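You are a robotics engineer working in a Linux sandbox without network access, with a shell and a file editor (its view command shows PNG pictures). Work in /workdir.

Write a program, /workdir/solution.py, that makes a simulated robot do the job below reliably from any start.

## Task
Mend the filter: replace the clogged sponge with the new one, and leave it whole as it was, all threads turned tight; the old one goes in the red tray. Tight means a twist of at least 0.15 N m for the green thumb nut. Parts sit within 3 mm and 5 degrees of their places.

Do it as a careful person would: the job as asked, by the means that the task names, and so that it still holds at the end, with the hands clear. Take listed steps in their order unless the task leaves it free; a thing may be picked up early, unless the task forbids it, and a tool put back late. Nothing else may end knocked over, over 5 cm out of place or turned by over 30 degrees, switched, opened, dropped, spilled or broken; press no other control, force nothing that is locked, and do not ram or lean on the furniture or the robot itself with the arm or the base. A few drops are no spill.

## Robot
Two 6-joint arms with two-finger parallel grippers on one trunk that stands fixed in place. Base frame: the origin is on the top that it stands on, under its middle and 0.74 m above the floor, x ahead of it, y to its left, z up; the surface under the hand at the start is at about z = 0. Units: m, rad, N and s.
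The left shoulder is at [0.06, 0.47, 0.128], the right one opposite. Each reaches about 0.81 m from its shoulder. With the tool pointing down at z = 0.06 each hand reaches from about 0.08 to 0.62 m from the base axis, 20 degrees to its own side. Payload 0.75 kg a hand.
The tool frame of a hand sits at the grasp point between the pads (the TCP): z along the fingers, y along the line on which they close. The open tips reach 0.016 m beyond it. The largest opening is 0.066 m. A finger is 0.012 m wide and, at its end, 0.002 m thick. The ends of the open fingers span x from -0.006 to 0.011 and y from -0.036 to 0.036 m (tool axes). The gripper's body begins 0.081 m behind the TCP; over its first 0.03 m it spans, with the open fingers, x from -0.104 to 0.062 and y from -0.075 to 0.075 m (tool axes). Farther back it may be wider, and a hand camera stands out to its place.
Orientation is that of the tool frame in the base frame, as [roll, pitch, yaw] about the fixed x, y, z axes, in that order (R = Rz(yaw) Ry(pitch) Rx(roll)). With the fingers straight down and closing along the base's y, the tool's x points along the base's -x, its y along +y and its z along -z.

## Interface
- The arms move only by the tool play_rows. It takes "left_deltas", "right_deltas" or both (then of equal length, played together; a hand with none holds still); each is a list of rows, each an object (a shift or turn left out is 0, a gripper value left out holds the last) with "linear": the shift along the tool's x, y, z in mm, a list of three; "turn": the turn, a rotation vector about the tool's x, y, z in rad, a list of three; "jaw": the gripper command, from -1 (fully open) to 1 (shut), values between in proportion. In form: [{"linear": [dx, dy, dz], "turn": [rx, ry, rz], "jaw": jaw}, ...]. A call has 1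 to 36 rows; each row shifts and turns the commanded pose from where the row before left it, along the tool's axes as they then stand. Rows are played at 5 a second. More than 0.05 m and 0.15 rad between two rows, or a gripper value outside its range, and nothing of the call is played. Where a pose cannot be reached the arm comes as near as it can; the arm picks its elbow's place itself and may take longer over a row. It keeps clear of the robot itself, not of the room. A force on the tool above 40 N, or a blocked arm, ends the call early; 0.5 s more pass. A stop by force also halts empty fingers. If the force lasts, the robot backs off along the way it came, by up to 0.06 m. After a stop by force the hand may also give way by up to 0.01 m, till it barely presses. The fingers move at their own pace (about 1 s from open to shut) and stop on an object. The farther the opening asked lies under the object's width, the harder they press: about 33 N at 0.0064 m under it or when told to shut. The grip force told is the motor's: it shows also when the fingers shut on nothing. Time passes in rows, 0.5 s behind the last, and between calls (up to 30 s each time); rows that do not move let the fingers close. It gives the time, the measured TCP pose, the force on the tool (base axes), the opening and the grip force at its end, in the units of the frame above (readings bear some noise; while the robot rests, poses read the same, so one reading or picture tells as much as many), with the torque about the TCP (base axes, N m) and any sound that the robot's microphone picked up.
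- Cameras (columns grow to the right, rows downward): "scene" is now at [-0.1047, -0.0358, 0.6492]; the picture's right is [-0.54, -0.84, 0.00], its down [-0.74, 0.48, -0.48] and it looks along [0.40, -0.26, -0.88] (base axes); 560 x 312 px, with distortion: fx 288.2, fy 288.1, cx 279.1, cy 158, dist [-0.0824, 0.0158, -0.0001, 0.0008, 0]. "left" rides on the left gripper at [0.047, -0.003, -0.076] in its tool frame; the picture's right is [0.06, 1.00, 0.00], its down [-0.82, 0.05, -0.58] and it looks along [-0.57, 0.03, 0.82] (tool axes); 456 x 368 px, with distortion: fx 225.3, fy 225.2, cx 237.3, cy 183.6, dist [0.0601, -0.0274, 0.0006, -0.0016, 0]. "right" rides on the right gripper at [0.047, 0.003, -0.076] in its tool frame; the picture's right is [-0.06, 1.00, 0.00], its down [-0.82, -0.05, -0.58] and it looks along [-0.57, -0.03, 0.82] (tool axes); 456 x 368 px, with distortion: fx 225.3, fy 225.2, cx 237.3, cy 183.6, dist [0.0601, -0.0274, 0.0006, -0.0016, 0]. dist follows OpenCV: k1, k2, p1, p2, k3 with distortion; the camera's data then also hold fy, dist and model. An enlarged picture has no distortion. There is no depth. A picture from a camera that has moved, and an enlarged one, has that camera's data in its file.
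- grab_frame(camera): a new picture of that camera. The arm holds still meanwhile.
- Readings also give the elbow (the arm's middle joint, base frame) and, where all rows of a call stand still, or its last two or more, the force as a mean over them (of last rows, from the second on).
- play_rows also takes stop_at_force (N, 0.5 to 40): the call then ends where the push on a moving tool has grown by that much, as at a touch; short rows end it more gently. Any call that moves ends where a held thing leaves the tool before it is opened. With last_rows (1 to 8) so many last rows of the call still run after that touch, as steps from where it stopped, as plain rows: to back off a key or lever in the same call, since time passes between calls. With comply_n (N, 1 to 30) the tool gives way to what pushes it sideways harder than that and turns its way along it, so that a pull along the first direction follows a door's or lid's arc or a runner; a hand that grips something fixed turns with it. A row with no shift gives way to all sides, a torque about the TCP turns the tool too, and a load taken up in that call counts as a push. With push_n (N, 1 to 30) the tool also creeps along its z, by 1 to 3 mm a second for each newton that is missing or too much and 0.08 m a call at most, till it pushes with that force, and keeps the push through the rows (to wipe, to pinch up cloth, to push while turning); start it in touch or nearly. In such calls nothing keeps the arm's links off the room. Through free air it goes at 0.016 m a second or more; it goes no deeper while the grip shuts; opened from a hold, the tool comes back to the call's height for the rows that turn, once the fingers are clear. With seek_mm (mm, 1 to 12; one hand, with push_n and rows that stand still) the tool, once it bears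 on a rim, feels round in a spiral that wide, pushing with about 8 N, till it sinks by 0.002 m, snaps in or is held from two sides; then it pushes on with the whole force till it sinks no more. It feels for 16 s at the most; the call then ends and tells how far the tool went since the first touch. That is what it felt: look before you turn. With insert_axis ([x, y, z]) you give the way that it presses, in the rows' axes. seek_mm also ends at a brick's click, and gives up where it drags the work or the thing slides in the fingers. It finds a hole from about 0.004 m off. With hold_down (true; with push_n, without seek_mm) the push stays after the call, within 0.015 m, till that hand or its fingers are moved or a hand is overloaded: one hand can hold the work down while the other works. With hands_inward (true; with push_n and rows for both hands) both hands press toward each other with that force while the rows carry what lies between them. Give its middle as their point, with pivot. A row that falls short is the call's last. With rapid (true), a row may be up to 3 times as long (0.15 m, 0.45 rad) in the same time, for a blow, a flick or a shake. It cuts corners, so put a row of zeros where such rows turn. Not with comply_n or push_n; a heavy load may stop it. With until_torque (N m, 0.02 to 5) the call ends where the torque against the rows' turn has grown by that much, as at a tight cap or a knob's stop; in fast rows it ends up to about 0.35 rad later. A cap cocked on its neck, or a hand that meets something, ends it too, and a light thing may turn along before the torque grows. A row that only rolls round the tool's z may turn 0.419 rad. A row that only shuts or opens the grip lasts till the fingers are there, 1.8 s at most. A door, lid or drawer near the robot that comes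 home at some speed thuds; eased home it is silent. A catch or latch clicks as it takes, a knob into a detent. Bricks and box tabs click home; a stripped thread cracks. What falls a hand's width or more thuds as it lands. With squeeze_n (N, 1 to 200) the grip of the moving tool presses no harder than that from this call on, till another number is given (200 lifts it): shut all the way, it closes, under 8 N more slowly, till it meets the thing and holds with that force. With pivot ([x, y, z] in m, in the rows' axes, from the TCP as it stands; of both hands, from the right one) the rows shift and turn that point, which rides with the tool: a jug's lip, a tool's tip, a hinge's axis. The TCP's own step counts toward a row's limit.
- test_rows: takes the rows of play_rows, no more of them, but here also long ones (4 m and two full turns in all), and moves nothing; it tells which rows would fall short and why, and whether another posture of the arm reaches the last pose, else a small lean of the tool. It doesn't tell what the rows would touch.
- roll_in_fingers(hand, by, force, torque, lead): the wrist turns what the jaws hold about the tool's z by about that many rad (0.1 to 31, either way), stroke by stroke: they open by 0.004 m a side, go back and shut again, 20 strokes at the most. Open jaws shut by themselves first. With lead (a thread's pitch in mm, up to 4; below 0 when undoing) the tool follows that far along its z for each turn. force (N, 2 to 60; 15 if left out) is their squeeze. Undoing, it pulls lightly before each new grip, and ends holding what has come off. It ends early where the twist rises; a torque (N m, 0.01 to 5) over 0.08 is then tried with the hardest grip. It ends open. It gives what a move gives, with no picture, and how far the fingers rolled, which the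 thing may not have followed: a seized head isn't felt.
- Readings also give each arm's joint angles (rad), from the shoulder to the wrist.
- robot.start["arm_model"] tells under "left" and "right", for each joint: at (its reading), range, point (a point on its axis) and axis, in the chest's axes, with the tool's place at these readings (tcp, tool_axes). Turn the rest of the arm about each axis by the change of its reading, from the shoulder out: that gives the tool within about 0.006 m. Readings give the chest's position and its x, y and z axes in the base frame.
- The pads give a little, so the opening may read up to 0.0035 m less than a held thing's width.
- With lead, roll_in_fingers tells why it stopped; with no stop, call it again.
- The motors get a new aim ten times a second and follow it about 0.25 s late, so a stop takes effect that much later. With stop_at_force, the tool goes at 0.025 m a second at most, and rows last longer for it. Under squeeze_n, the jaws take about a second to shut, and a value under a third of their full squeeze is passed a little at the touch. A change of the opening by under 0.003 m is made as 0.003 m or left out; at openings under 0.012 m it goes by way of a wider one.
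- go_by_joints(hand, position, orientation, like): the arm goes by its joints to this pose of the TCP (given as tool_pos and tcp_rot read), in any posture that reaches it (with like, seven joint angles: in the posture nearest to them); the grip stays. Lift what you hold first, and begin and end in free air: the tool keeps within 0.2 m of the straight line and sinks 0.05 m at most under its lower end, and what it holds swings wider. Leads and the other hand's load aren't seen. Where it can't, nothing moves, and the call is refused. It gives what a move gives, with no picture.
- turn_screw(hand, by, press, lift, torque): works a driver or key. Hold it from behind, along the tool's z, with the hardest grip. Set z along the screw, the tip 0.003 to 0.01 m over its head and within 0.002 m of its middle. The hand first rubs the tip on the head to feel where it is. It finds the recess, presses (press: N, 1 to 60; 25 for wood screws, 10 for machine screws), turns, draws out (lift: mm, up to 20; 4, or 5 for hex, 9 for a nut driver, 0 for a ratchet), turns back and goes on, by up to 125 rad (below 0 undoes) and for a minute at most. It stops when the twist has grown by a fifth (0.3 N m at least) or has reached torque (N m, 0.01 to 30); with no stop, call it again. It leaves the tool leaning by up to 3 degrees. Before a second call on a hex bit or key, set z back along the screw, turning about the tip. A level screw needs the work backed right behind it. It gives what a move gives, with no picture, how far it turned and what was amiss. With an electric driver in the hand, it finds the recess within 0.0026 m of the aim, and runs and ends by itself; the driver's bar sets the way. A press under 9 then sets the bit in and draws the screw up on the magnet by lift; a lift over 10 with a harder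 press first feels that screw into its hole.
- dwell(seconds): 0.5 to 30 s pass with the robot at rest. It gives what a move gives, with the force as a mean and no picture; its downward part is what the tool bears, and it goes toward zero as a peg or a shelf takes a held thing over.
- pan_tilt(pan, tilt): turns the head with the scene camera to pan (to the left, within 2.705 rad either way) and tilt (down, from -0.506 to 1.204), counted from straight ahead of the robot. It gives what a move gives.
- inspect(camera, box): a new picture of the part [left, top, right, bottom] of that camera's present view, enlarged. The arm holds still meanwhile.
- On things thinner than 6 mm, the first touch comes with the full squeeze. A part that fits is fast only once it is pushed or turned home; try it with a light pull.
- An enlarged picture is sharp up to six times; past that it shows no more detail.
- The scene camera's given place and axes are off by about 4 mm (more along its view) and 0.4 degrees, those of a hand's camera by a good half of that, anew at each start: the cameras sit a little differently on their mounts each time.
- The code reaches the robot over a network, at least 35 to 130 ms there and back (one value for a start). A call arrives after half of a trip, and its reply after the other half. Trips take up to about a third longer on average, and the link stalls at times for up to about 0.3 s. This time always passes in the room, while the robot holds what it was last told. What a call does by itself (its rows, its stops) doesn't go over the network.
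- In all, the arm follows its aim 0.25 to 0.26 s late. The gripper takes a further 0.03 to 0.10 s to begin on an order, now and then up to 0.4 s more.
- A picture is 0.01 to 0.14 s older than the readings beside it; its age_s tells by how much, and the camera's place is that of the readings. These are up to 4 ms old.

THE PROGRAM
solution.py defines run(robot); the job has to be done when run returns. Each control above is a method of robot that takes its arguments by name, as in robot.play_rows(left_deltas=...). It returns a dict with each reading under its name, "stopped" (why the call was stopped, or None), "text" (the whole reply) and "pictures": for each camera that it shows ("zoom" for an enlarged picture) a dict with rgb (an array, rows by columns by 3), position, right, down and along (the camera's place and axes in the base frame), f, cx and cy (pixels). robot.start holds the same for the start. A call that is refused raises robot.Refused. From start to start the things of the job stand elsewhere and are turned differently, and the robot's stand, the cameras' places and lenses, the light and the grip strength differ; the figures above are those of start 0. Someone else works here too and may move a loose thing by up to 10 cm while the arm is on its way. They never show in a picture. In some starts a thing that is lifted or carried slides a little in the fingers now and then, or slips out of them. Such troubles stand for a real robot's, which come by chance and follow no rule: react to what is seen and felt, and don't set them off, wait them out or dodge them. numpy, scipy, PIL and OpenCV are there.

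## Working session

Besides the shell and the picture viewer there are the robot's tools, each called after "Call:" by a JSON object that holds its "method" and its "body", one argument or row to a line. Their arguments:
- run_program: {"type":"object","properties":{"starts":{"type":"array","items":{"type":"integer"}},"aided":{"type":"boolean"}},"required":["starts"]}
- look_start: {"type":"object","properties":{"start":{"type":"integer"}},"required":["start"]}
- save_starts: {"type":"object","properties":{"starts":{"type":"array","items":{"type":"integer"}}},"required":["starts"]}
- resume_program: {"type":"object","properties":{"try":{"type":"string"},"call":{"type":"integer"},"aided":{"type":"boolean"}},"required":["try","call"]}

Start 0 reads:
clock: 0.0
left_tool_pos: [0.3971, 0.4704, 0.3044]
left_tcp_rot: [3.138, -0.01, 3.14]
left_ft_force: [0.7, -0.7, -0.4]
left_torque: [-0.02, 0.0, -0.02]
left_gripper_width: 0.0661
left_grip_force: 0.1
left_joint angles: [0.0, -0.037, 0.0, 1.358, -0.003, 1.831, -0.003]
left_elbow: [0.108, 0.4699, 0.4301]
right_tool_pos: [0.264, -0.4085, 0.3087]
right_tcp_rot: [-3.141, -0.007, -3.14]
right_ft_force: [0.3, 0.5, 0.3]
right_torque: [-0.02, 0.0, 0.01]
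right_gripper_width: 0.0661
right_grip_force: 0.1
right_joint angles: [0.291, -0.44, 0.0, 1.728, 0.002, 1.861, 0.29]
right_elbow: [-0.011, -0.491, 0.425]
chest position: [-0.0, -0.0001, 0.1281]
chest axes: [[1.0, -0.0002, 0.0], [0.0002, 1.0, 0.0], [0.0, 0.0, 1.0]]
head pan, tilt: [-0.574, 1.068]
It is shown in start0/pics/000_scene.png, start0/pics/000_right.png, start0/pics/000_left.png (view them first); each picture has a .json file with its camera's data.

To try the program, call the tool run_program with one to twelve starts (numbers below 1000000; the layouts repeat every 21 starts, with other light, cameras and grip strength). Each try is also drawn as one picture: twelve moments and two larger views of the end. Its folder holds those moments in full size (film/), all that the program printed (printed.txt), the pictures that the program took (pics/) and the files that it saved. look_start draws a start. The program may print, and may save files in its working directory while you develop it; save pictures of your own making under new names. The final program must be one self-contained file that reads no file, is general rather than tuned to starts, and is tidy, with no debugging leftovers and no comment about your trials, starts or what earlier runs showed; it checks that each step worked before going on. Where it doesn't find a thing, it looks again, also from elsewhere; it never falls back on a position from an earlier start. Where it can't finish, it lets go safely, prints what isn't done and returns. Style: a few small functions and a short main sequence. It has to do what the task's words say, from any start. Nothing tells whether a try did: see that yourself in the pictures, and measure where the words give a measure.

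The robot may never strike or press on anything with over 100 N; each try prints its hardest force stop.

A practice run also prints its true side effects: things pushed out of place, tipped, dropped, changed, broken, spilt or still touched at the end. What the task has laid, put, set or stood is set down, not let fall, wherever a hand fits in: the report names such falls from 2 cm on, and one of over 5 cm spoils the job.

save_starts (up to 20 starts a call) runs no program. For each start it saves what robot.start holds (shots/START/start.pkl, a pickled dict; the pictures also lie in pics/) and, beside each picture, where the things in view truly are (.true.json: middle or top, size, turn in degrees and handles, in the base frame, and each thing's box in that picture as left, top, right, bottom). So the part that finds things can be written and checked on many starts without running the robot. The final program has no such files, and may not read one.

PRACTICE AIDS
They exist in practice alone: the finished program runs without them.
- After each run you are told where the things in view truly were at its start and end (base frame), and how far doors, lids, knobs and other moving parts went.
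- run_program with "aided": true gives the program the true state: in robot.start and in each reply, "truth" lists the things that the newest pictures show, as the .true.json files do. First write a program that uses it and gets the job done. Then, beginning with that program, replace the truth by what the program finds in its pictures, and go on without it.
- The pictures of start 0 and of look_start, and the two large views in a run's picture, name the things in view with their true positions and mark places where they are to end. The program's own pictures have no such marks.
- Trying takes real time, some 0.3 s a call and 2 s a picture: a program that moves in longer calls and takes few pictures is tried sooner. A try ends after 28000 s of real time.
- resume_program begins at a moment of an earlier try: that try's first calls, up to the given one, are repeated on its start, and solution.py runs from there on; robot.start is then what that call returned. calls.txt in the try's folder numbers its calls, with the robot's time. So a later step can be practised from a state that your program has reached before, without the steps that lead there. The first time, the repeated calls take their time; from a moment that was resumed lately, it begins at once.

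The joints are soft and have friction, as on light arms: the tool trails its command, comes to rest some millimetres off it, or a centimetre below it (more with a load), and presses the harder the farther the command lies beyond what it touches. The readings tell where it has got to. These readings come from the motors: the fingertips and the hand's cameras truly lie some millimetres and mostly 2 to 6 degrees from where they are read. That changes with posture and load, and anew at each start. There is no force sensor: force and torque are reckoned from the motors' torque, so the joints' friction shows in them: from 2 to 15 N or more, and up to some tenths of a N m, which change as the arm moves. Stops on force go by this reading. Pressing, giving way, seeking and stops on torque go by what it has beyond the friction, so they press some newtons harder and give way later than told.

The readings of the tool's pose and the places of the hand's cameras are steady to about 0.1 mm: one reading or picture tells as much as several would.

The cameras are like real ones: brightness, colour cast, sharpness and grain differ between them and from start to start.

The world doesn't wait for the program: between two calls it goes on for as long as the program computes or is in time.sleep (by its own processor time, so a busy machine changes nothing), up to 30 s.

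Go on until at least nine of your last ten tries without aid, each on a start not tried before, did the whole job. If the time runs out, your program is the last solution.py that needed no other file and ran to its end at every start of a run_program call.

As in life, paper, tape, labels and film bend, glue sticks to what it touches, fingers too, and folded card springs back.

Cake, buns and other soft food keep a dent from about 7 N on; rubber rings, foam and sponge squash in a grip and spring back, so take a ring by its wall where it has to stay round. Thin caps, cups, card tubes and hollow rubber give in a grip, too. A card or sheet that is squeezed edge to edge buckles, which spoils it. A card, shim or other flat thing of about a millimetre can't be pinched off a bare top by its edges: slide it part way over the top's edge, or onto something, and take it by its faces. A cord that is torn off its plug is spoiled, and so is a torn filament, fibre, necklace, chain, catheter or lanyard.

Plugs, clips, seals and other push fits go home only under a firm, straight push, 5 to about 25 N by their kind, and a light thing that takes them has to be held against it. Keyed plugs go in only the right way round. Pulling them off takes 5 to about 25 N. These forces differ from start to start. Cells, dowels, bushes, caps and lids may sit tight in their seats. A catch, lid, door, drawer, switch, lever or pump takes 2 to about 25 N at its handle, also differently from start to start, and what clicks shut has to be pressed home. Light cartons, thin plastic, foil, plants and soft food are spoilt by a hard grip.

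```bash
cd /workdir; ls -laR . | head -50; for f in start0/pics/*.json; do echo $f; cat $f; echo; done; nproc; python3 --version
```

```text
.:
total 16
drwxr-xr-x  4 agent agent 4096 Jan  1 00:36 .
drwxr-xr-x 22 root  root  4096 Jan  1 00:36 ..
drwxr-xr-x  2 agent agent 4096 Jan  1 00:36 pics
drwxr-xr-x  3 agent agent 4096 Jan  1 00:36 start0

./pics:
total 8
drwxr-xr-x 2 agent agent 4096 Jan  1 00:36 .
drwxr-xr-x 4 agent agent 4096 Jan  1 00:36 ..

./start0:
total 12
drwxr-xr-x 3 agent agent 4096 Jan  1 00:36 .
drwxr-xr-x 4 agent agent 4096 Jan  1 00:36 ..
drwxr-xr-x 2 agent agent 4096 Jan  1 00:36 pics

./start0/pics:
total 752
drwxr-xr-x 2 agent agent   4096 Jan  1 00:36 .
drwxr-xr-x 3 agent agent   4096 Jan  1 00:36 ..
-rw-r--r-- 1 agent agent    276 Jan  1  1970 000_left.json
-rw-r--r-- 1 agent agent 224724 Jan  1  1970 000_left.png
-rw-r--r-- 1 agent agent    278 Jan  1  1970 000_right.json
-rw-r--r-- 1 agent agent 251955 Jan  1  1970 000_right.png
-rw-r--r-- 1 agent agent    278 Jan  1  1970 000_scene.json
-rw-r--r-- 1 agent agent 267991 Jan  1  1970 000_scene.png
start0/pics/000_left.json
{"position": [0.3506, 0.4679, 0.3815], "right": [-0.0576, 0.9983, 0.0044], "down": [0.8233, 0.045, 0.5659], "along": [0.5647, 0.0362, -0.8245], "f": 225.3, "cx": 237.3, "cy": 183.6, "fy": 225.2, "dist": [0.0601, -0.0274, 0.0006, -0.0016, 0], "model": "radial", "age_s": 0.039}
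start0/pics/000_right.json
{"position": [0.2183, -0.4052, 0.3849], "right": [0.0585, 0.9983, -0.0003], "down": [0.8216, -0.048, 0.5681], "along": [0.5671, -0.0335, -0.823], "f": 225.3, "cx": 237.3, "cy": 183.6, "fy": 225.2, "dist": [0.0601, -0.0274, 0.0006, -0.0016, 0], "model": "radial", "age_s": 0.051}
start0/pics/000_scene.json
{"position": [-0.1047, -0.0358, 0.6492], "right": [-0.5434, -0.8395, 0.0], "down": [-0.7354, 0.476, -0.4822], "along": [0.4048, -0.262, -0.8761], "f": 288.2, "cx": 279.1, "cy": 158.0, "fy": 288.1, "dist": [-0.0824, 0.0158, -0.0001, 0.0008, 0], "model": "radial", "age_s": 0.055}
2
Python 3.13.15
```

View /workdir/start0/pics/000_scene.png

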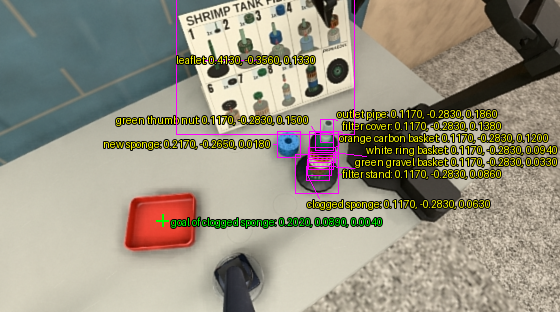

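View /workdir/start0/pics/000_right.png

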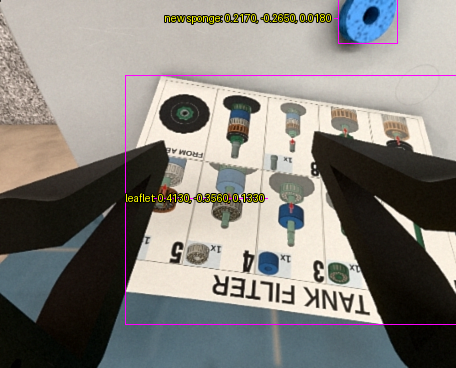

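View /workdir/start0/pics/000_left.png

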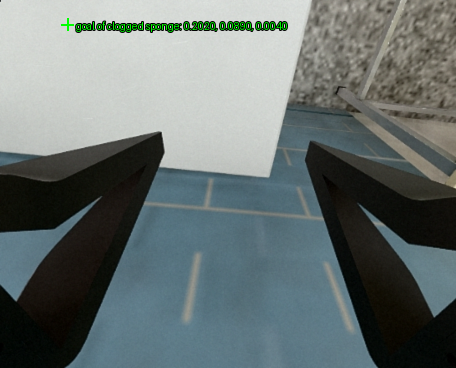

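Call:
{"method": "save_starts", "body": {
  "starts": [0,1,2,3,4,5,6,7,8,9,10,11,12,13,14,15,16,17,18,19]
}}

```text
shots/0: start.pkl, pics/000_scene.true.json, pics/000_right.true.json, pics/000_left.true.json
shots/1: start.pkl, pics/000_scene.true.json, pics/000_right.true.json, pics/000_left.true.json
shots/2: start.pkl, pics/000_scene.true.json, pics/000_right.true.json, pics/000_left.true.json
shots/3: start.pkl, pics/000_scene.true.json, pics/000_right.true.json, pics/000_left.true.json
shots/4: start.pkl, pics/000_scene.true.json, pics/000_right.true.json, pics/000_left.true.json
shots/5: start.pkl, pics/000_scene.true.json, pics/000_right.true.json, pics/000_left.true.json
shots/6: start.pkl, pics/000_scene.true.json, pics/000_right.true.json, pics/000_left.true.json
shots/7: start.pkl, pics/000_scene.true.json, pics/000_right.true.json, pics/000_left.true.json
shots/8: start.pkl, pics/000_scene.true.json, pics/000_right.true.json, pics/000_left.true.json
shots/9: start.pkl, pics/000_scene.true.json, pics/000_right.true.json, pics/000_left.true.json
shots/10: start.pkl, pics/000_scene.true.json, pics/000_right.true.json, pics/000_left.true.json
shots/11: start.pkl, pics/000_scene.true.json, pics/000_right.true.json, pics/000_left.true.json
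shots/12: start.pkl, pics/000_scene.true.json, pics/000_right.true.json, pics/000_left.true.json
shots/13: start.pkl, pics/000_scene.true.json, pics/000_right.true.json, pics/000_left.true.json
shots/14: start.pkl, pics/000_scene.true.json, pics/000_right.true.json, pics/000_left.true.json
shots/15: start.pkl, pics/000_scene.true.json, pics/000_right.true.json, pics/000_left.true.json
shots/16: start.pkl, pics/000_scene.true.json, pics/000_right.true.json, pics/000_left.true.json
shots/17: start.pkl, pics/000_scene.true.json, pics/000_right.true.json, pics/000_left.true.json
shots/18: start.pkl, pics/000_scene.true.json, pics/000_right.true.json, pics/000_left.true.json
shots/19: start.pkl, pics/000_scene.true.json, pics/000_right.true.json, pics/000_left.true.json
```

Call:
{"method": "look_start", "body": {
  "start": 1
}}

```text
clock: 0.0
left_tool_pos: [0.397, 0.47, 0.2827]
left_tcp_rot: [3.138, -0.01, 3.138]
left_ft_force: [-0.8, -0.4, -0.6]
left_torque: [0.02, 0.01, 0.0]
left_gripper_width: 0.066
left_grip_force: 0.0
left_joint angles: [0.002, -0.054, 0.0, 1.45, -0.003, 1.754, -0.003]
left_elbow: [0.1041, 0.4699, 0.4311]
right_tool_pos: [0.3324, -0.2545, 0.2869]
right_tcp_rot: [-3.135, -0.009, -3.142]
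right_ft_force: [0.2, 0.2, 0.9]
right_torque: [-0.03, 0.02, 0.02]
right_gripper_width: 0.066
right_grip_force: 0.0
right_joint angles: [0.67, -0.014, 0.0, 1.393, 0.0, 1.775, 0.668]
right_elbow: [0.1029, -0.436, 0.4292]
chest position: [-0.0, 0.0001, 0.128]
chest axes: [[1.0, -0.0002, 0.0], [0.0002, 1.0, 0.0], [0.0, 0.0, 1.0]]
head pan, tilt: [-0.009, 1.016]
pictures: runs/002_start1/pics/000_scene.png, runs/002_start1/pics/000_right.png, runs/002_start1/pics/000_left.png
```

```bash
cd /workdir; cat shots/0/pics/000_scene.true.json; echo; python3 -c "
import pickle
s=pickle.load(open('shots/0/start.pkl','rb'))
for k,v in s.items():
    if k=='pictures':
        for c,p in v.items(): print(c,{a:(b.shape if a=='rgb' else b) for a,b in p.items()})
    else: print(k,repr(v))
"
```

```text
{"time_s": 0.0, "things": [{"name": "filter stand", "centre": [0.117, -0.283, 0.086], "size": [0.108, 0.108, 0.172], "yaw": -38.0, "tilt": 0, "foot_top_z": [0.0, 0.172], "box": [295, 154, 338, 193]}, {"name": "green gravel basket", "centre": [0.117, -0.283, 0.033], "size": [0.056, 0.056, 0.026], "yaw": -38.0, "tilt": 0, "foot_top_z": [0.02, 0.046], "box": [306, 166, 329, 180]}, {"name": "new sponge", "centre": [0.217, -0.265, 0.018], "size": [0.056, 0.056, 0.035], "yaw": -81.0, "tilt": 0, "foot_top_z": [0.0, 0.035], "box": [277, 131, 300, 157]}, {"name": "white ring basket", "centre": [0.117, -0.283, 0.094], "size": [0.056, 0.056, 0.026], "yaw": -38.0, "tilt": 0, "foot_top_z": [0.081, 0.107], "box": [308, 152, 333, 169]}, {"name": "orange carbon basket", "centre": [0.117, -0.283, 0.12], "size": [0.056, 0.056, 0.026], "yaw": -38.0, "tilt": 0, "foot_top_z": [0.107, 0.133], "box": [308, 147, 335, 162]}, {"name": "filter cover", "centre": [0.117, -0.283, 0.138], "size": [0.058, 0.058, 0.01],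 "yaw": -38.0, "tilt": 0, "foot_top_z": [0.133, 0.143], "box": [309, 131, 338, 157]}, {"name": "green thumb nut", "centre": [0.117, -0.283, 0.15], "size": [0.036, 0.036, 0.014], "yaw": -38.0, "tilt": 0, "foot_top_z": [0.143, 0.157], "box": [315, 132, 333, 150]}, {"name": "outlet pipe", "centre": [0.117, -0.283, 0.186], "size": [0.022, 0.022, 0.05], "yaw": -38.0, "tilt": 0, "foot_top_z": [0.161, 0.211], "box": [320, 119, 333, 142]}, {"name": "clogged sponge", "centre": [0.117, -0.283, 0.063], "size": [0.056, 0.056, 0.035], "yaw": -38.0, "tilt": 0, "foot_top_z": [0.046, 0.081], "box": [307, 159, 331, 175]}, {"name": "tower scrap", "top": [0.202, 0.089, 0.004], "size": [0.144, 0.114], "yaw": -117.0}, {"name": "leaflet", "centre": [0.413, -0.356, 0.133], "size": [0.42, 0.193, 0.265], "yaw": -99.0, "tilt": 0, "foot_top_z": [0.0, 0.265], "box": [176, -11, 354, 134]}]}
stopped None
text 'clock: 0.0\nleft_tool_pos: [0.3971, 0.4704, 0.3044]\nleft_tcp_rot: [3.138, -0.01, 3.14]\nleft_ft_force: [0.7, -0.7, -0.4]\nleft_torque: [-0.02, 0.0, -0.02]\nleft_gripper_width: 0.0661\nleft_grip_force: 0.1\nleft_joint angles: [0.0, -0.037, 0.0, 1.358, -0.003, 1.831, -0.003]\nleft_elbow: [0.108, 0.4699, 0.4301]\nright_tool_pos: [0.264, -0.4085, 0.3087]\nright_tcp_rot: [-3.141, -0.007, -3.14]\nright_ft_force: [0.3, 0.5, 0.3]\nright_torque: [-0.02, 0.0, 0.01]\nright_gripper_width: 0.0661\nright_grip_force: 0.1\nright_joint angles: [0.291, -0.44, 0.0, 1.728, 0.002, 1.861, 0.29]\nright_elbow: [-0.011, -0.491, 0.425]\nchest position: [-0.0, -0.0001, 0.1281]\nchest axes: [[1.0, -0.0002, 0.0], [0.0002, 1.0, 0.0], [0.0, 0.0, 1.0]]\nhead pan, tilt: [-0.574, 1.068]'
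clock 0.0
left_tool_pos [0.3971, 0.4704, 0.3044]
left_tcp_rot [3.138, -0.01, 3.14]
left_ft_force [0.7, -0.7, -0.4]
left_torque [-0.02, 0.0, -0.02]
left_gripper_width 0.0661
left_grip_force 0.1
left_joint angles [0.0, -0.037, 0.0, 1.358, -0.003, 1.831, -0.003]
left_elbow [0.108, 0.4699, 0.4301]
right_tool_pos [0.264, -0.4085, 0.3087]
right_tcp_rot [-3.141, -0.007, -3.14]
right_ft_force [0.3, 0.5, 0.3]
right_torque [-0.02, 0.0, 0.01]
right_gripper_width 0.0661
right_grip_force 0.1
right_joint angles [0.291, -0.44, 0.0, 1.728, 0.002, 1.861, 0.29]
right_elbow [-0.011, -0.491, 0.425]
chest position [-0.0, -0.0001, 0.1281]
chest axes [[1.0, -0.0002, 0.0], [0.0002, 1.0, 0.0], [0.0, 0.0, 1.0]]
head pan, tilt [-0.574, 1.068]
scene {'position': array([-0.1047, -0.0358,  0.6492]), 'right': array([-0.5434, -0.8395,  0.    ]), 'down': array([-0.7354,  0.476 , -0.4822]), 'along': array([ 0.4048, -0.262 , -0.8761]), 'f': 288.2, 'cx': 279.1, 'cy': 158.0, 'fy': 288.1, 'dist': array([-0.0824,  0.0158, -0.0001,  0.0008,  0.    ]), 'model': 'radial', 'age_s': 0.055, 'rgb': (312, 560, 3)}
right {'position': array([ 0.2183, -0.4052,  0.3849]), 'right': array([ 5.850e-02,  9.983e-01, -3.000e-04]), 'down': array([ 0.8216, -0.048 ,  0.5681]), 'along': array([ 0.5671, -0.0335, -0.823 ]), 'f': 225.3, 'cx': 237.3, 'cy': 183.6, 'fy': 225.2, 'dist': array([ 0.0601, -0.0274,  0.0006, -0.0016,  0.    ]), 'model': 'radial', 'age_s': 0.051, 'rgb': (368, 456, 3)}
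left {'position': array([0.3506, 0.4679, 0.3815]), 'right': array([-0.0576,  0.9983,  0.0044]), 'down': array([0.8233, 0.045 , 0.5659]), 'along': array([ 0.5647,  0.0362, -0.8245]), 'f': 225.3, 'cx': 237.3, 'cy': 183.6, 'fy': 225.2, 'dist': array([ 0.0601, -0.0274,  0.0006, -0.0016,  0.    ]), 'model': 'radial', 'age_s': 0.039, 'rgb': (368, 456, 3)}
arm_model {'left': {'at': [0.0007, -0.03718, 0.00017, 1.35839, -0.00367, 1.83102, -0.00314], 'range': [[-3.05433, 3.05433], [-1.81514, 1.22173], [0.0, 0.0], [0.03491, 3.10669], [-3.05433, 3.05433], [-1.8326, 2.19911], [-3.05433, 3.05433]], 'point': [[0.06, 0.47, -0.048], [0.06, 0.47, 0.0], [0.06, 0.47, 0.0], [0.1084, 0.47, 0.302], [0.3022, 0.4698, 0.3515], [0.3991, 0.4698, 0.3762], [0.398, 0.4702, 0.2714]], 'axis': [[0.0, 0.0, -1.0], [0.0006, 1.0, 0.0], [0.0, 0.0, 0.0], [0.0006, 1.0, 0.0], [-0.969, 0.0006, -0.2471], [-0.0003, 1.0, 0.0035], [0.0105, -0.0035, 0.9999]], 'slides': [False, False, False, False, False, False, False], 'tcp': [0.397, 0.4705, 0.1764], 'tool_axes': [[-1.0, 0.002, 0.0098], [0.002, 1.0, 0.0035], [-0.0097, 0.0035, -0.9999]]}, 'right': {'at': [0.29077, -0.43895, 0.0, 1.7277, 0.00262, 1.86017, 0.28938], 'range': [[-3.05433, 3.05433], [-1.81514, 1.22173], [0.0, 0.0], [0.03491, 3.10669], [-3.05433, 3.05433], [-1.8326, 2.19911], [-3.05433, 3.05433]], 'point': [[0.06, -0.47, -0.048], [0.06, -0.47, 0.0], [0.06, -0.47, 0.0], [-0.0105, -0.4911, 0.2969], [0.1735, -0.436, 0.3526], [0.2655, -0.4085, 0.3804], [0.2647, -0.4085, 0.2757]], 'axis': [[0.0, 0.0, 1.0], [-0.2866, 0.958, 0.0], [0.0, 0.0, 0.0], [-0.2866, 0.958, 0.0], [0.9202, 0.2753, 0.2783], [-0.2873, 0.9578, 0.0025], [-0.0077, 0.0003, -1.0]], 'slides': [False, False, False, False, False, False, False], 'tcp': [0.2641, -0.4084, 0.1807], 'tool_axes': [[-1.0, -0.0013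, 0.0069], [-0.0013, 1.0, 0.0003], [-0.0069, 0.0003, -1.0]]}}
```

```bash
cd /workdir; python3 -c "
from PIL import Image
import pickle, numpy as np
ims=[pickle.load(open(f'shots/{i}/start.pkl','rb'))['pictures']['scene']['rgb'] for i in range(20)]
print([i.shape for i in ims])
for k in range(2):
    rows=[np.hstack(ims[k*10+r*3:k*10+r*3+3]) for r in range(3)]
    Image.fromarray(np.vstack(rows)).save(f'pics/mont{k}.png')
"
python3 -c "
import json
for i in range(20):
    t=json.load(open(f'/workdir/shots/{i}/pics/000_scene.true.json'))
    print(i, type(t))
    break
"
```

```text
[(312, 560, 3), (312, 560, 3), (312, 560, 3), (312, 560, 3), (312, 560, 3), (312, 560, 3), (312, 560, 3), (312, 560, 3), (312, 560, 3), (312, 560, 3), (312, 560, 3), (312, 560, 3), (312, 560, 3), (312, 560, 3), (312, 560, 3), (312, 560, 3), (312, 560, 3), (312, 560, 3), (312, 560, 3), (312, 560, 3)]
0 <class 'dict'>
```

View /workdir/pics/mont0.png

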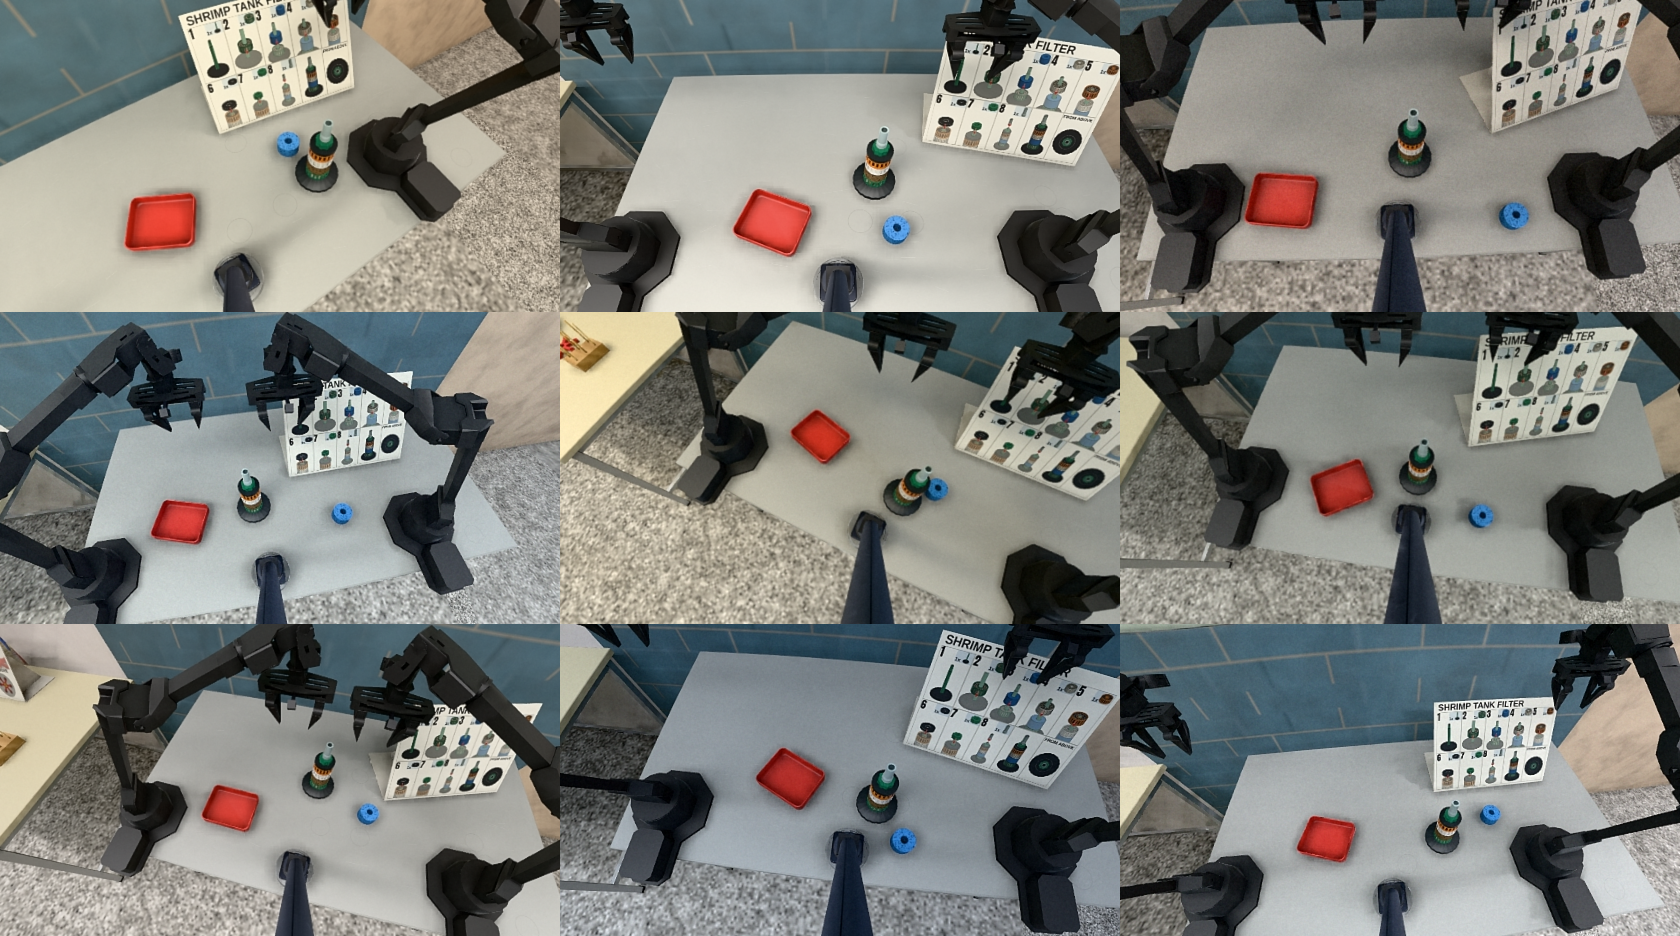

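View /workdir/pics/mont1.png

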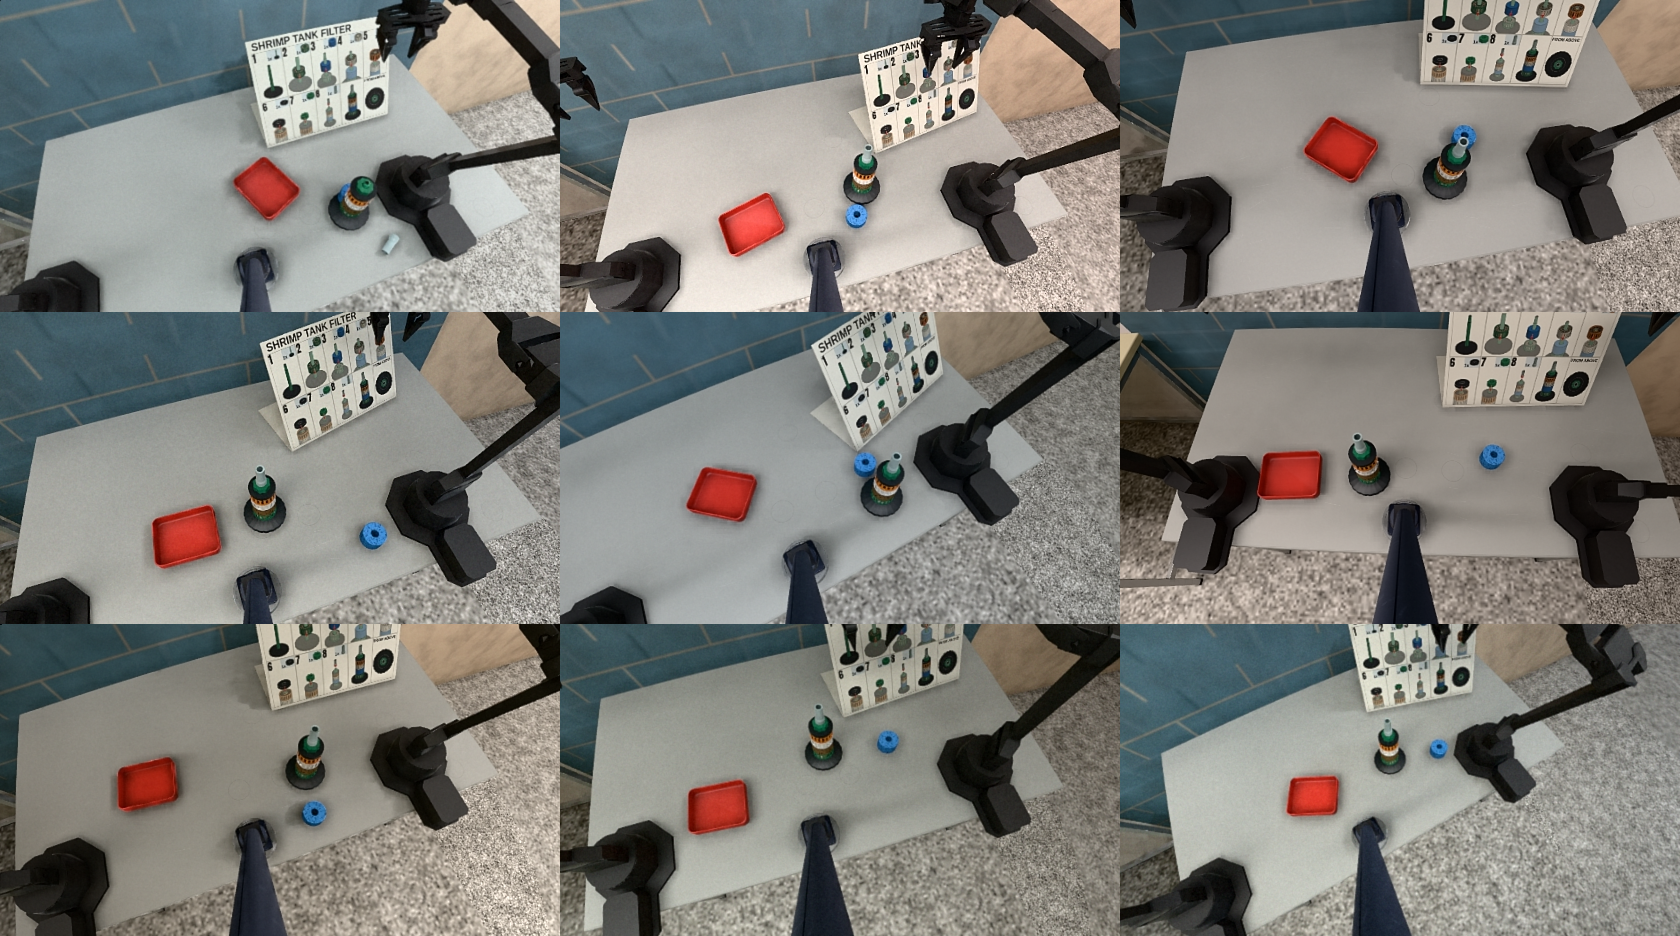

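```bash
cd /workdir; python3 -c "
import json,pickle
for i in range(20):
    t=json.load(open(f'/workdir/shots/{i}/pics/000_scene.true.json'))
    s=pickle.load(open(f'shots/{i}/start.pkl','rb'))
    print('==',i, 'L',s['left_tool_pos'],'R',s['right_tool_pos'],s['head pan, tilt'], s['pictures']['scene']['position'])
    st=[x for x in t['things'] if 'foot_top_z' in x and x['name'] not in ('leaflet','new sponge')]
    st.sort(key=lambda x:x['foot_top_z'][0])
    print('   ',st[0]['centre'][:2],' | '.join(f\"{x['name']} {x['size'][0]*1000:.0f} {x['foot_top_z'][0]*1000:.0f}-{x['foot_top_z'][1]*1000:.0f}\" for x in st))
    for x in t['things']:
        if x not in st: print('     ',x['name'],x.get('centre',x.get('top')),x['size'],x['yaw'],end=';')
    print()
"
```

```text
== 0 L [0.3971, 0.4704, 0.3044] R [0.264, -0.4085, 0.3087] [-0.574, 1.068] [-0.1047 -0.0358  0.6492]
    [0.117, -0.283] filter stand 108 0-172 | green gravel basket 56 20-46 | clogged sponge 56 46-81 | white ring basket 56 81-107 | orange carbon basket 56 107-133 | filter cover 58 133-143 | green thumb nut 36 143-157 | outlet pipe 22 161-211
      new sponge [0.217, -0.265, 0.018] [0.056, 0.056, 0.035] -81.0;      tower scrap [0.202, 0.089, 0.004] [0.144, 0.114] -117.0;      leaflet [0.413, -0.356, 0.133] [0.42, 0.193, 0.265] -99.0;
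== 1 L [0.397, 0.47, 0.2827] R [0.3324, -0.2545, 0.2869] [-0.009, 1.016] [-9.070e-02 -5.000e-04  6.526e-01]
    [0.251, -0.09] filter stand 108 0-172 | green gravel basket 56 20-46 | clogged sponge 56 46-81 | white ring basket 56 81-107 | orange carbon basket 56 107-133 | filter cover 58 133-143 | green thumb nut 36 143-157 | outlet pipe 22 161-211
      new sponge [0.116, -0.13, 0.018] [0.056, 0.056, 0.035] -115.0;      tower scrap [0.137, 0.149, 0.004] [0.144, 0.114] -110.0;      leaflet [0.422, -0.455, 0.133] [0.42, 0.193, 0.265] -101.0;
== 2 L [0.2803, 0.0764, 0.2856] R [0.3117, -0.1691, 0.2857] [-0.028, 1.178] [-0.102  -0.0016  0.6423]
    [0.166, -0.035] filter stand 108 0-172 | red tray 150 0-30 | green gravel basket 56 20-46 | clogged sponge 56 46-81 | white ring basket 56 81-107 | orange carbon basket 56 107-133 | filter cover 58 133-143 | green thumb nut 36 143-157 | outlet pipe 22 161-211
      new sponge [0.009, -0.261, 0.018] [0.056, 0.056, 0.035] -104.0;      tower scrap [0.062, 0.264, 0.004] [0.144, 0.114] -95.0;      leaflet [0.384, -0.415, 0.133] [0.42, 0.193, 0.265] -71.0;
== 3 L [0.3166, 0.1605, 0.2862] R [0.2781, -0.0822, 0.2854] [-0.162, 0.995] [-0.0902 -0.0114  0.6541]
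    [0.205, 0.025] filter stand 108 0-172 | red tray 150 0-30 | green gravel basket 56 20-46 | clogged sponge 56 46-81 | white ring basket 56 81-107 | orange carbon basket 56 107-133 | filter cover 58 133-143 | green thumb nut 36 143-157 | outlet pipe 22 161-211
      new sponge [0.13, -0.238, 0.018] [0.056, 0.056, 0.035] -82.0;      tower scrap [0.186, 0.25, 0.004] [0.144, 0.114] -106.0;      leaflet [0.395, -0.314, 0.133] [0.42, 0.193, 0.265] -89.0;
== 4 L [0.2774, 0.0856, 0.285] R [0.3086, -0.1736, 0.2862] [0.452, 1.182] [-0.108   0.0253  0.6421]
    [0.131, -0.053] filter stand 108 0-172 | red tray 150 0-30 | green gravel basket 56 20-46 | clogged sponge 56 46-81 | white ring basket 56 81-107 | orange carbon basket 56 107-133 | filter cover 58 133-143 | green thumb nut 36 143-157 | outlet pipe 22 161-211
      new sponge [0.187, -0.129, 0.018] [0.056, 0.056, 0.035] -57.0;      tower scrap [0.198, 0.239, 0.004] [0.144, 0.114] -107.0;      leaflet [0.45, -0.353, 0.133] [0.42, 0.193, 0.265] -88.0;
== 5 L [0.2733, 0.0985, 0.2856] R [0.3154, -0.162, 0.2866] [0.141, 1.194] [-0.1038  0.008   0.6413]
    [0.133, -0.005] filter stand 108 0-172 | red tray 150 0-30 | green gravel basket 56 20-46 | clogged sponge 56 46-81 | white ring basket 56 81-107 | orange carbon basket 56 107-133 | filter cover 58 133-143 | green thumb nut 36 143-157 | outlet pipe 22 161-211
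      new sponge [0.04, -0.18, 0.018] [0.056, 0.056, 0.035] -112.0;      tower scrap [0.07, 0.197, 0.004] [0.144, 0.114] -60.0;      leaflet [0.396, -0.32, 0.133] [0.42, 0.193, 0.265] -75.0;
== 6 L [0.2798, 0.0776, 0.2854] R [0.2703, -0.1059, 0.2857] [0.241, 1.054] [-0.0952  0.016   0.6499]
    [0.285, -0.02] filter stand 108 0-172 | red tray 150 0-30 | green gravel basket 56 20-46 | clogged sponge 56 46-81 | white ring basket 56 81-107 | orange carbon basket 56 107-133 | filter cover 58 133-143 | green thumb nut 36 143-157 | outlet pipe 22 161-211
      new sponge [0.211, -0.186, 0.018] [0.056, 0.056, 0.035] -116.0;      tower scrap [0.131, 0.227, 0.004] [0.144, 0.114] -91.0;      leaflet [0.435, -0.409, 0.133] [0.42, 0.193, 0.265] -72.0;
== 7 L [0.3009, 0.4701, 0.3259] R [0.3036, -0.2887, 0.3141] [0.117, 1.162] [-0.1012  0.007   0.6432]
    [0.132, -0.065] filter stand 108 0-172 | green gravel basket 56 20-46 | clogged sponge 56 46-81 | white ring basket 56 81-107 | orange carbon basket 56 107-133 | filter cover 58 133-143 | green thumb nut 36 143-157 | outlet pipe 22 161-211
      new sponge [0.038, -0.131, 0.018] [0.056, 0.056, 0.035] -116.0;      tower scrap [0.173, 0.167, 0.004] [0.144, 0.114] -117.0;      leaflet [0.367, -0.357, 0.133] [0.42, 0.193, 0.265] -104.0;
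== 8 L [0.3005, 0.4705, 0.3264] R [0.3206, -0.4684, 0.3602] [-0.108, 0.941] [-0.0865 -0.0079  0.658 ]
    [0.163, -0.169] filter stand 108 0-172 | red tray 150 0-30 | green gravel basket 56 20-46 | clogged sponge 56 46-81 | white ring basket 56 81-107 | orange carbon basket 56 107-133 | filter cover 58 133-143 | green thumb nut 36 143-157 | outlet pipe 22 161-211
      new sponge [0.213, -0.339, 0.018] [0.056, 0.056, 0.035] -83.0;      tower scrap [0.191, 0.183, 0.004] [0.144, 0.114] -107.0;      leaflet [0.428, -0.386, 0.133] [0.42, 0.193, 0.265] -90.0;
== 9 L [0.2722, 0.1013, 0.2859] R [0.2645, -0.1185, 0.3108] [0.061, 1.068] [-0.0943  0.004   0.6491]
    [0.283, -0.001] filter stand 108 0-172 | red tray 150 0-30 | green gravel basket 56 20-46 | clogged sponge 56 46-81 | white ring basket 56 81-107 | orange carbon basket 56 107-133 | filter cover 58 133-143 | green thumb nut 36 143-157 | outlet pipe 22 161-211
      new sponge [0.118, -0.186, 0.018] [0.056, 0.056, 0.035] -106.0;      tower scrap [0.233, 0.199, 0.004] [0.144, 0.114] -122.0;      leaflet [0.39, -0.322, 0.133] [0.42, 0.193, 0.265] -90.0;
== 10 L [0.3963, 0.4696, 0.283] R [0.2913, -0.4422, 0.2877] [-0.335, 1.023] [-0.0949 -0.0227  0.6521]
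    [-0.051, -0.327] outlet pipe 22 -5-25 | filter stand 108 0-172 | green gravel basket 56 23-51 | clogged sponge 56 48-87 | white ring basket 56 83-112 | orange carbon basket 56 109-137 | filter cover 58 135-147 | green thumb nut 36 145-159
      new sponge [0.093, -0.282, 0.034] [0.056, 0.056, 0.035] -77.0;      tower scrap [0.194, -0.086, 0.004] [0.144, 0.114] 25.0;      leaflet [0.419, -0.34, 0.133] [0.42, 0.193, 0.265] -90.0;
== 11 L [0.3971, 0.4701, 0.2822] R [0.3053, -0.3675, 0.2874] [-0.255, 1.033] [-0.094  -0.0172  0.6515]
    [0.171, -0.148] filter stand 108 0-172 | green gravel basket 56 20-46 | clogged sponge 56 46-81 | white ring basket 56 81-107 | orange carbon basket 56 107-133 | filter cover 58 133-143 | green thumb nut 36 143-157 | outlet pipe 22 161-211
      new sponge [0.087, -0.107, 0.018] [0.056, 0.056, 0.035] -118.0;      tower scrap [0.136, 0.169, 0.004] [0.144, 0.114] -74.0;      leaflet [0.401, -0.412, 0.133] [0.42, 0.193, 0.265] -79.0;
== 12 L [0.3972, 0.4697, 0.2836] R [0.3854, -0.4203, 0.2874] [-0.15, 1.201] [-0.1043 -0.0085  0.6411]
    [0.071, -0.149] filter stand 108 0-172 | green gravel basket 56 20-46 | clogged sponge 56 46-81 | white ring basket 56 81-107 | orange carbon basket 56 107-133 | filter cover 58 133-143 | green thumb nut 36 143-157 | outlet pipe 22 161-211
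      new sponge [0.161, -0.214, 0.018] [0.056, 0.056, 0.035] -55.0;      tower scrap [0.179, 0.089, 0.004] [0.144, 0.114] -129.0;      leaflet [0.408, -0.363, 0.133] [0.42, 0.193, 0.265] -99.0;
== 13 L [0.3968, 0.4695, 0.283] R [0.3847, -0.4482, 0.2875] [-0.325, 1.023] [-0.0947 -0.0219  0.6522]
    [0.179, -0.068] filter stand 108 0-172 | green gravel basket 56 20-46 | clogged sponge 56 46-81 | white ring basket 56 81-107 | orange carbon basket 56 107-133 | filter cover 58 133-143 | green thumb nut 36 143-157 | outlet pipe 22 161-211
      new sponge [0.035, -0.293, 0.018] [0.056, 0.056, 0.035] -110.0;      tower scrap [0.173, 0.128, 0.004] [0.144, 0.114] -91.0;      leaflet [0.479, -0.373, 0.133] [0.42, 0.193, 0.265] -75.0;
== 14 L [0.3007, 0.4699, 0.3258] R [0.2661, -0.323, 0.3689] [-0.497, 1.108] [-0.1046 -0.0301  0.6465]
    [0.06, -0.238] filter stand 108 0-172 | green gravel basket 56 20-46 | clogged sponge 56 46-81 | white ring basket 56 81-107 | orange carbon basket 56 107-133 | filter cover 58 133-143 | green thumb nut 36 143-157 | outlet pipe 22 161-211
      new sponge [0.151, -0.243, 0.018] [0.056, 0.056, 0.035] -82.0;      tower scrap [0.252, 0.116, 0.004] [0.144, 0.114] -129.0;      leaflet [0.356, -0.422, 0.133] [0.42, 0.193, 0.265] -73.0;
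== 15 L [0.2852, 0.307, 0.3623] R [0.3006, -0.47, 0.326] [0.037, 1.201] [-0.1037  0.0021  0.641 ]
    [0.119, 0.091] filter stand 108 0-172 | red tray 150 0-30 | green gravel basket 56 20-46 | clogged sponge 56 46-81 | white ring basket 56 81-107 | orange carbon basket 56 107-133 | filter cover 58 133-143 | green thumb nut 36 143-157 | outlet pipe 22 161-211
      new sponge [0.175, -0.221, 0.018] [0.056, 0.056, 0.035] -84.0;      tower scrap [0.11, 0.289, 0.004] [0.144, 0.114] -86.0;      leaflet [0.44, -0.303, 0.133] [0.42, 0.193, 0.265] -86.0;
== 16 L [0.3969, 0.4696, 0.2824] R [0.3281, -0.4439, 0.2876] [-0.353, 1.201] [-0.1071 -0.0195  0.641 ]
    [0.131, -0.184] filter stand 108 0-172 | red tray 150 0-30 | green gravel basket 56 20-46 | clogged sponge 56 46-81 | white ring basket 56 81-107 | orange carbon basket 56 107-133 | filter cover 58 133-143 | green thumb nut 36 143-157 | outlet pipe 22 161-211
      new sponge [0.013, -0.157, 0.018] [0.056, 0.056, 0.035] -115.0;      tower scrap [0.238, 0.223, 0.004] [0.144, 0.114] -97.0;      leaflet [0.438, -0.381, 0.133] [0.42, 0.193, 0.265] -92.0;
== 17 L [0.3968, 0.4712, 0.2812] R [0.2939, -0.1983, 0.2866] [-0.281, 1.201] [-0.1059 -0.0157  0.641 ]
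    [0.223, -0.07] filter stand 108 0-172 | red tray 150 0-30 | green gravel basket 56 20-46 | clogged sponge 56 46-81 | white ring basket 56 81-107 | orange carbon basket 56 107-133 | filter cover 58 133-143 | green thumb nut 36 143-157 | outlet pipe 22 161-211
      new sponge [0.199, -0.252, 0.018] [0.056, 0.056, 0.035] -90.0;      tower scrap [0.143, 0.235, 0.004] [0.144, 0.114] -94.0;      leaflet [0.442, -0.356, 0.133] [0.42, 0.193, 0.265] -83.0;
== 18 L [0.3971, 0.4707, 0.2829] R [0.277, -0.4093, 0.2878] [-0.52, 1.201] [-0.1111 -0.028   0.641 ]
    [0.191, -0.17] filter stand 108 0-172 | green gravel basket 56 20-46 | clogged sponge 56 46-81 | white ring basket 56 81-107 | orange carbon basket 56 107-133 | filter cover 58 133-143 | green thumb nut 36 143-157 | outlet pipe 22 161-211
      new sponge [0.14, -0.328, 0.018] [0.056, 0.056, 0.035] -71.0;      tower scrap [0.194, 0.1, 0.004] [0.144, 0.114] -117.0;      leaflet [0.444, -0.419, 0.133] [0.42, 0.193, 0.265] -105.0;
== 19 L [0.3967, 0.471, 0.2829] R [0.3781, -0.3956, 0.2872] [0.058, 1.201] [-0.1037  0.0033  0.641 ]
    [0.133, -0.083] filter stand 108 0-172 | green gravel basket 56 20-46 | clogged sponge 56 46-81 | white ring basket 56 81-107 | orange carbon basket 56 107-133 | filter cover 58 133-143 | green thumb nut 36 143-157 | outlet pipe 22 161-211
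      new sponge [0.134, -0.329, 0.018] [0.056, 0.056, 0.035] -73.0;      tower scrap [0.041, 0.182, 0.004] [0.144, 0.114] -121.0;      leaflet [0.41, -0.421, 0.133] [0.42, 0.193, 0.265] -89.0;
```

```bash
cd /workdir; cat shots/10/pics/000_scene.true.json; cat > solution.py <<'EOF'
import numpy as np
from PIL import Image
def run(robot):
    print([m for m in dir(robot) if not m.startswith('_')])
    tr = robot.start.get('truth')
    print(tr)
    for t in tr:
        if t['name']=='leaflet':
            b=t['box']
    l,t_,r,bo=b
    r=robot.inspect(camera='scene', box=[920-560,40,1120-560,170])
    print(r['text'])
    print({k:v for k,v in r['pictures']['zoom'].items() if k!='rgb'}, r['pictures']['zoom']['rgb'].shape)
    r=robot.inspect(camera='scene', box=[360,95,460,160])
    r=robot.inspect(camera='scene', box=[440,100,540,170])
    r=robot.inspect(camera='scene', box=[270,120,360,205])
    print({k:v for k,v in r['pictures']['zoom'].items() if k!='rgb'}, r['pictures']['zoom']['rgb'].shape)
    r=robot.inspect(camera='scene', box=[305,205,365,255])
    print({k:v for k,v in r['pictures']['zoom'].items() if k!='rgb'}, r['pictures']['zoom']['rgb'].shape)
    r=robot.inspect(camera='scene', box=[450,50,560,120])
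    r=robot.inspect(camera='right', box=[0,0,456,368])
    print({k:v for k,v in r['pictures']['zoom'].items() if k!='rgb'}, r['pictures']['zoom']['rgb'].shape)
    print(r.keys())
EOF
```

```text
{"time_s": 0.0, "things": [{"name": "filter stand", "centre": [0.065, -0.271, 0.086], "size": [0.108, 0.108, 0.172], "yaw": -40.0, "tilt": 0, "foot_top_z": [0.0, 0.172], "box": [328, 180, 370, 231]}, {"name": "green gravel basket", "centre": [0.066, -0.273, 0.037], "size": [0.056, 0.056, 0.026], "yaw": -35.0, "tilt": 2, "foot_top_z": [0.023, 0.051], "box": [340, 200, 360, 218]}, {"name": "new sponge", "centre": [0.093, -0.282, 0.034], "size": [0.056, 0.056, 0.035], "yaw": -77.0, "tilt": 2, "foot_top_z": [0.015, 0.053], "box": [338, 183, 350, 203]}, {"name": "white ring basket", "centre": [0.064, -0.272, 0.097], "size": [0.056, 0.056, 0.026], "yaw": -45.0, "tilt": 3, "foot_top_z": [0.083, 0.112], "box": [345, 191, 368, 211]}, {"name": "orange carbon basket", "centre": [0.064, -0.271, 0.123], "size": [0.056, 0.056, 0.026], "yaw": -42.0, "tilt": 2, "foot_top_z": [0.109, 0.137], "box": [347, 187, 371, 207]}, {"name": "filter cover", "centre": [0.065, -0.271, 0.141], "size": [0.058, 0.058, 0.01], "yaw": -31.0, "tilt": 2, "foot_top_z": [0.135, 0.147], "box": [349, 176, 377, 203]}, {"name": "green thumb nut", "centre": [0.065, -0.271, 0.152], "size": [0.036, 0.036, 0.014], "yaw": -31.0, "tilt": 1, "foot_top_z": [0.145, 0.159], "box": [356, 178, 373, 195]}, {"name": "outlet pipe", "centre": [-0.051, -0.327, 0.01], "size": [0.022, 0.022, 0.05], "yaw": -150.0, "tilt": 93, "foot_top_z": [-0.005, 0.025], "box": [382, 233, 399, 255]}, {"name": "clogged sponge", "centre": [0.065, -0.272, 0.067], "size": [0.056, 0.056, 0.035], "yaw": -34.0, "tilt": 3, "foot_top_z": [0.048, 0.087], "box": [341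, 195, 367, 215]}, {"name": "tower scrap", "top": [0.194, -0.086, 0.004], "size": [0.144, 0.114], "yaw": 25.0}, {"name": "leaflet", "centre": [0.419, -0.34, 0.133], "size": [0.42, 0.193, 0.265], "yaw": -90.0, "tilt": 0, "foot_top_z": [0.0, 0.265], "box": [244, 16, 391, 148]}]}
```

Call:
{"method": "run_program", "body": {
  "starts": [1],
  "aided": true
}}

```text
start 1: the program crashed; ended at 0 s after 0 calls; force stops 0; side effects: none; picture: runs/003_start1/film.png
truly, at the start (base frame, m): filter stand middle [0.251, -0.09, 0.086], turned -162.0 degrees; green gravel basket middle [0.251, -0.09, 0.033], turned -162.0 degrees; new sponge middle [0.116, -0.13, 0.018], turned -115.0 degrees; white ring basket middle [0.251, -0.09, 0.094], turned -162.0 degrees; orange carbon basket middle [0.251, -0.09, 0.12], turned -162.0 degrees; filter cover middle [0.251, -0.09, 0.138], turned -162.0 degrees; green thumb nut middle [0.251, -0.09, 0.15], turned -162.0 degrees; outlet pipe middle [0.251, -0.09, 0.186], turned -162.0 degrees; clogged sponge middle [0.251, -0.09, 0.063], turned -162.0 degrees; tower scrap top [0.137, 0.149, 0.004], turned -110.0 degrees; leaflet middle [0.422, -0.455, 0.133], turned -101.0 degrees
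truly, at the end (base frame, m): filter stand middle [0.251, -0.09, 0.086], turned -162.0 degrees; green gravel basket middle [0.251, -0.09, 0.033], turned -162.0 degrees; new sponge middle [0.116, -0.13, 0.018], turned -115.0 degrees; white ring basket middle [0.251, -0.09, 0.094], turned -162.0 degrees; orange carbon basket middle [0.251, -0.09, 0.12], turned -162.0 degrees; filter cover middle [0.251, -0.09, 0.138], turned -162.0 degrees; green thumb nut middle [0.251, -0.09, 0.15], turned -162.0 degrees; outlet pipe middle [0.251, -0.09, 0.186], turned -162.0 degrees; clogged sponge middle [0.251, -0.09, 0.063], turned -162.0 degrees; tower scrap top [0.137, 0.149, 0.004], turned -110.0 degrees; leaflet middle [0.422, -0.455, 0.133], turned -101.0 degrees
['Refused', 'start']
[{'name': 'filter stand', 'centre': [0.251, -0.09, 0.086], 'size': [0.108, 0.108, 0.172], 'yaw': -162.0, 'tilt': 0, 'foot_top_z': [0.0, 0.172]}, {'name': 'green gravel basket', 'centre': [0.251, -0.09, 0.033], 'size': [0.056, 0.056, 0.026], 'yaw': -162.0, 'tilt': 0, 'foot_top_z': [0.02, 0.046]}, {'name': 'new sponge', 'centre': [0.116, -0.13, 0.018], 'size': [0.056, 0.056, 0.035], 'yaw': -115.0, 'tilt': 0, 'foot_top_z': [0.0, 0.035]}, {'name': 'white ring basket', 'centre': [0.251, -0.09, 0.094], 'size': [0.056, 0.056, 0.026], 'yaw': -162.0, 'tilt': 0, 'foot_top_z': [0.081, 0.107]}, {'name': 'orange carbon basket', 'centre': [0.251, -0.09, 0.12], 'size': [0.056, 0.056, 0.026], 'yaw': -162.0, 'tilt': 0, 'foot_top_z': [0.107, 0.133]}, {'name': 'filter cover', 'centre': [0.251, -0.09, 0.138], 'size': [0.058, 0.058, 0.01], 'yaw': -162.0, 'tilt': 0, 'foot_top_z': [0.133, 0.143]}, {'name': 'green thumb nut', 'centre': [0.251, -0.09, 0.15], 'size': [0.036, 0.036, 0.014], 'yaw': -162.0, 'tilt': 0, 'foot_top_z':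 [0.143, 0.157]}, {'name': 'outlet pipe', 'centre': [0.251, -0.09, 0.186], 'size': [0.022, 0.022, 0.05], 'yaw': -162.0, 'tilt': 0, 'foot_top_z': [0.161, 0.211]}, {'name': 'clogged sponge', 'centre': [0.251, -0.09, 0.063], 'size': [0.056, 0.056, 0.035], 'yaw': -162.0, 'tilt': 0, 'foot_top_z': [0.046, 0.081]}, {'name': 'tower scrap', 'top': [0.137, 0.149, 0.004], 'size': [0.144, 0.114], 'yaw': -110.0}, {'name': 'leaflet', 'centre': [0.422, -0.455, 0.133], 'size': [0.42, 0.193, 0.265], 'yaw': -101.0, 'tilt': 0, 'foot_top_z': [0.0, 0.265]}]
Traceback (most recent call last):
  File "solution.py", line 9, in run
    b=t['box']
      ~^^^^^^^
KeyError: 'box'
```

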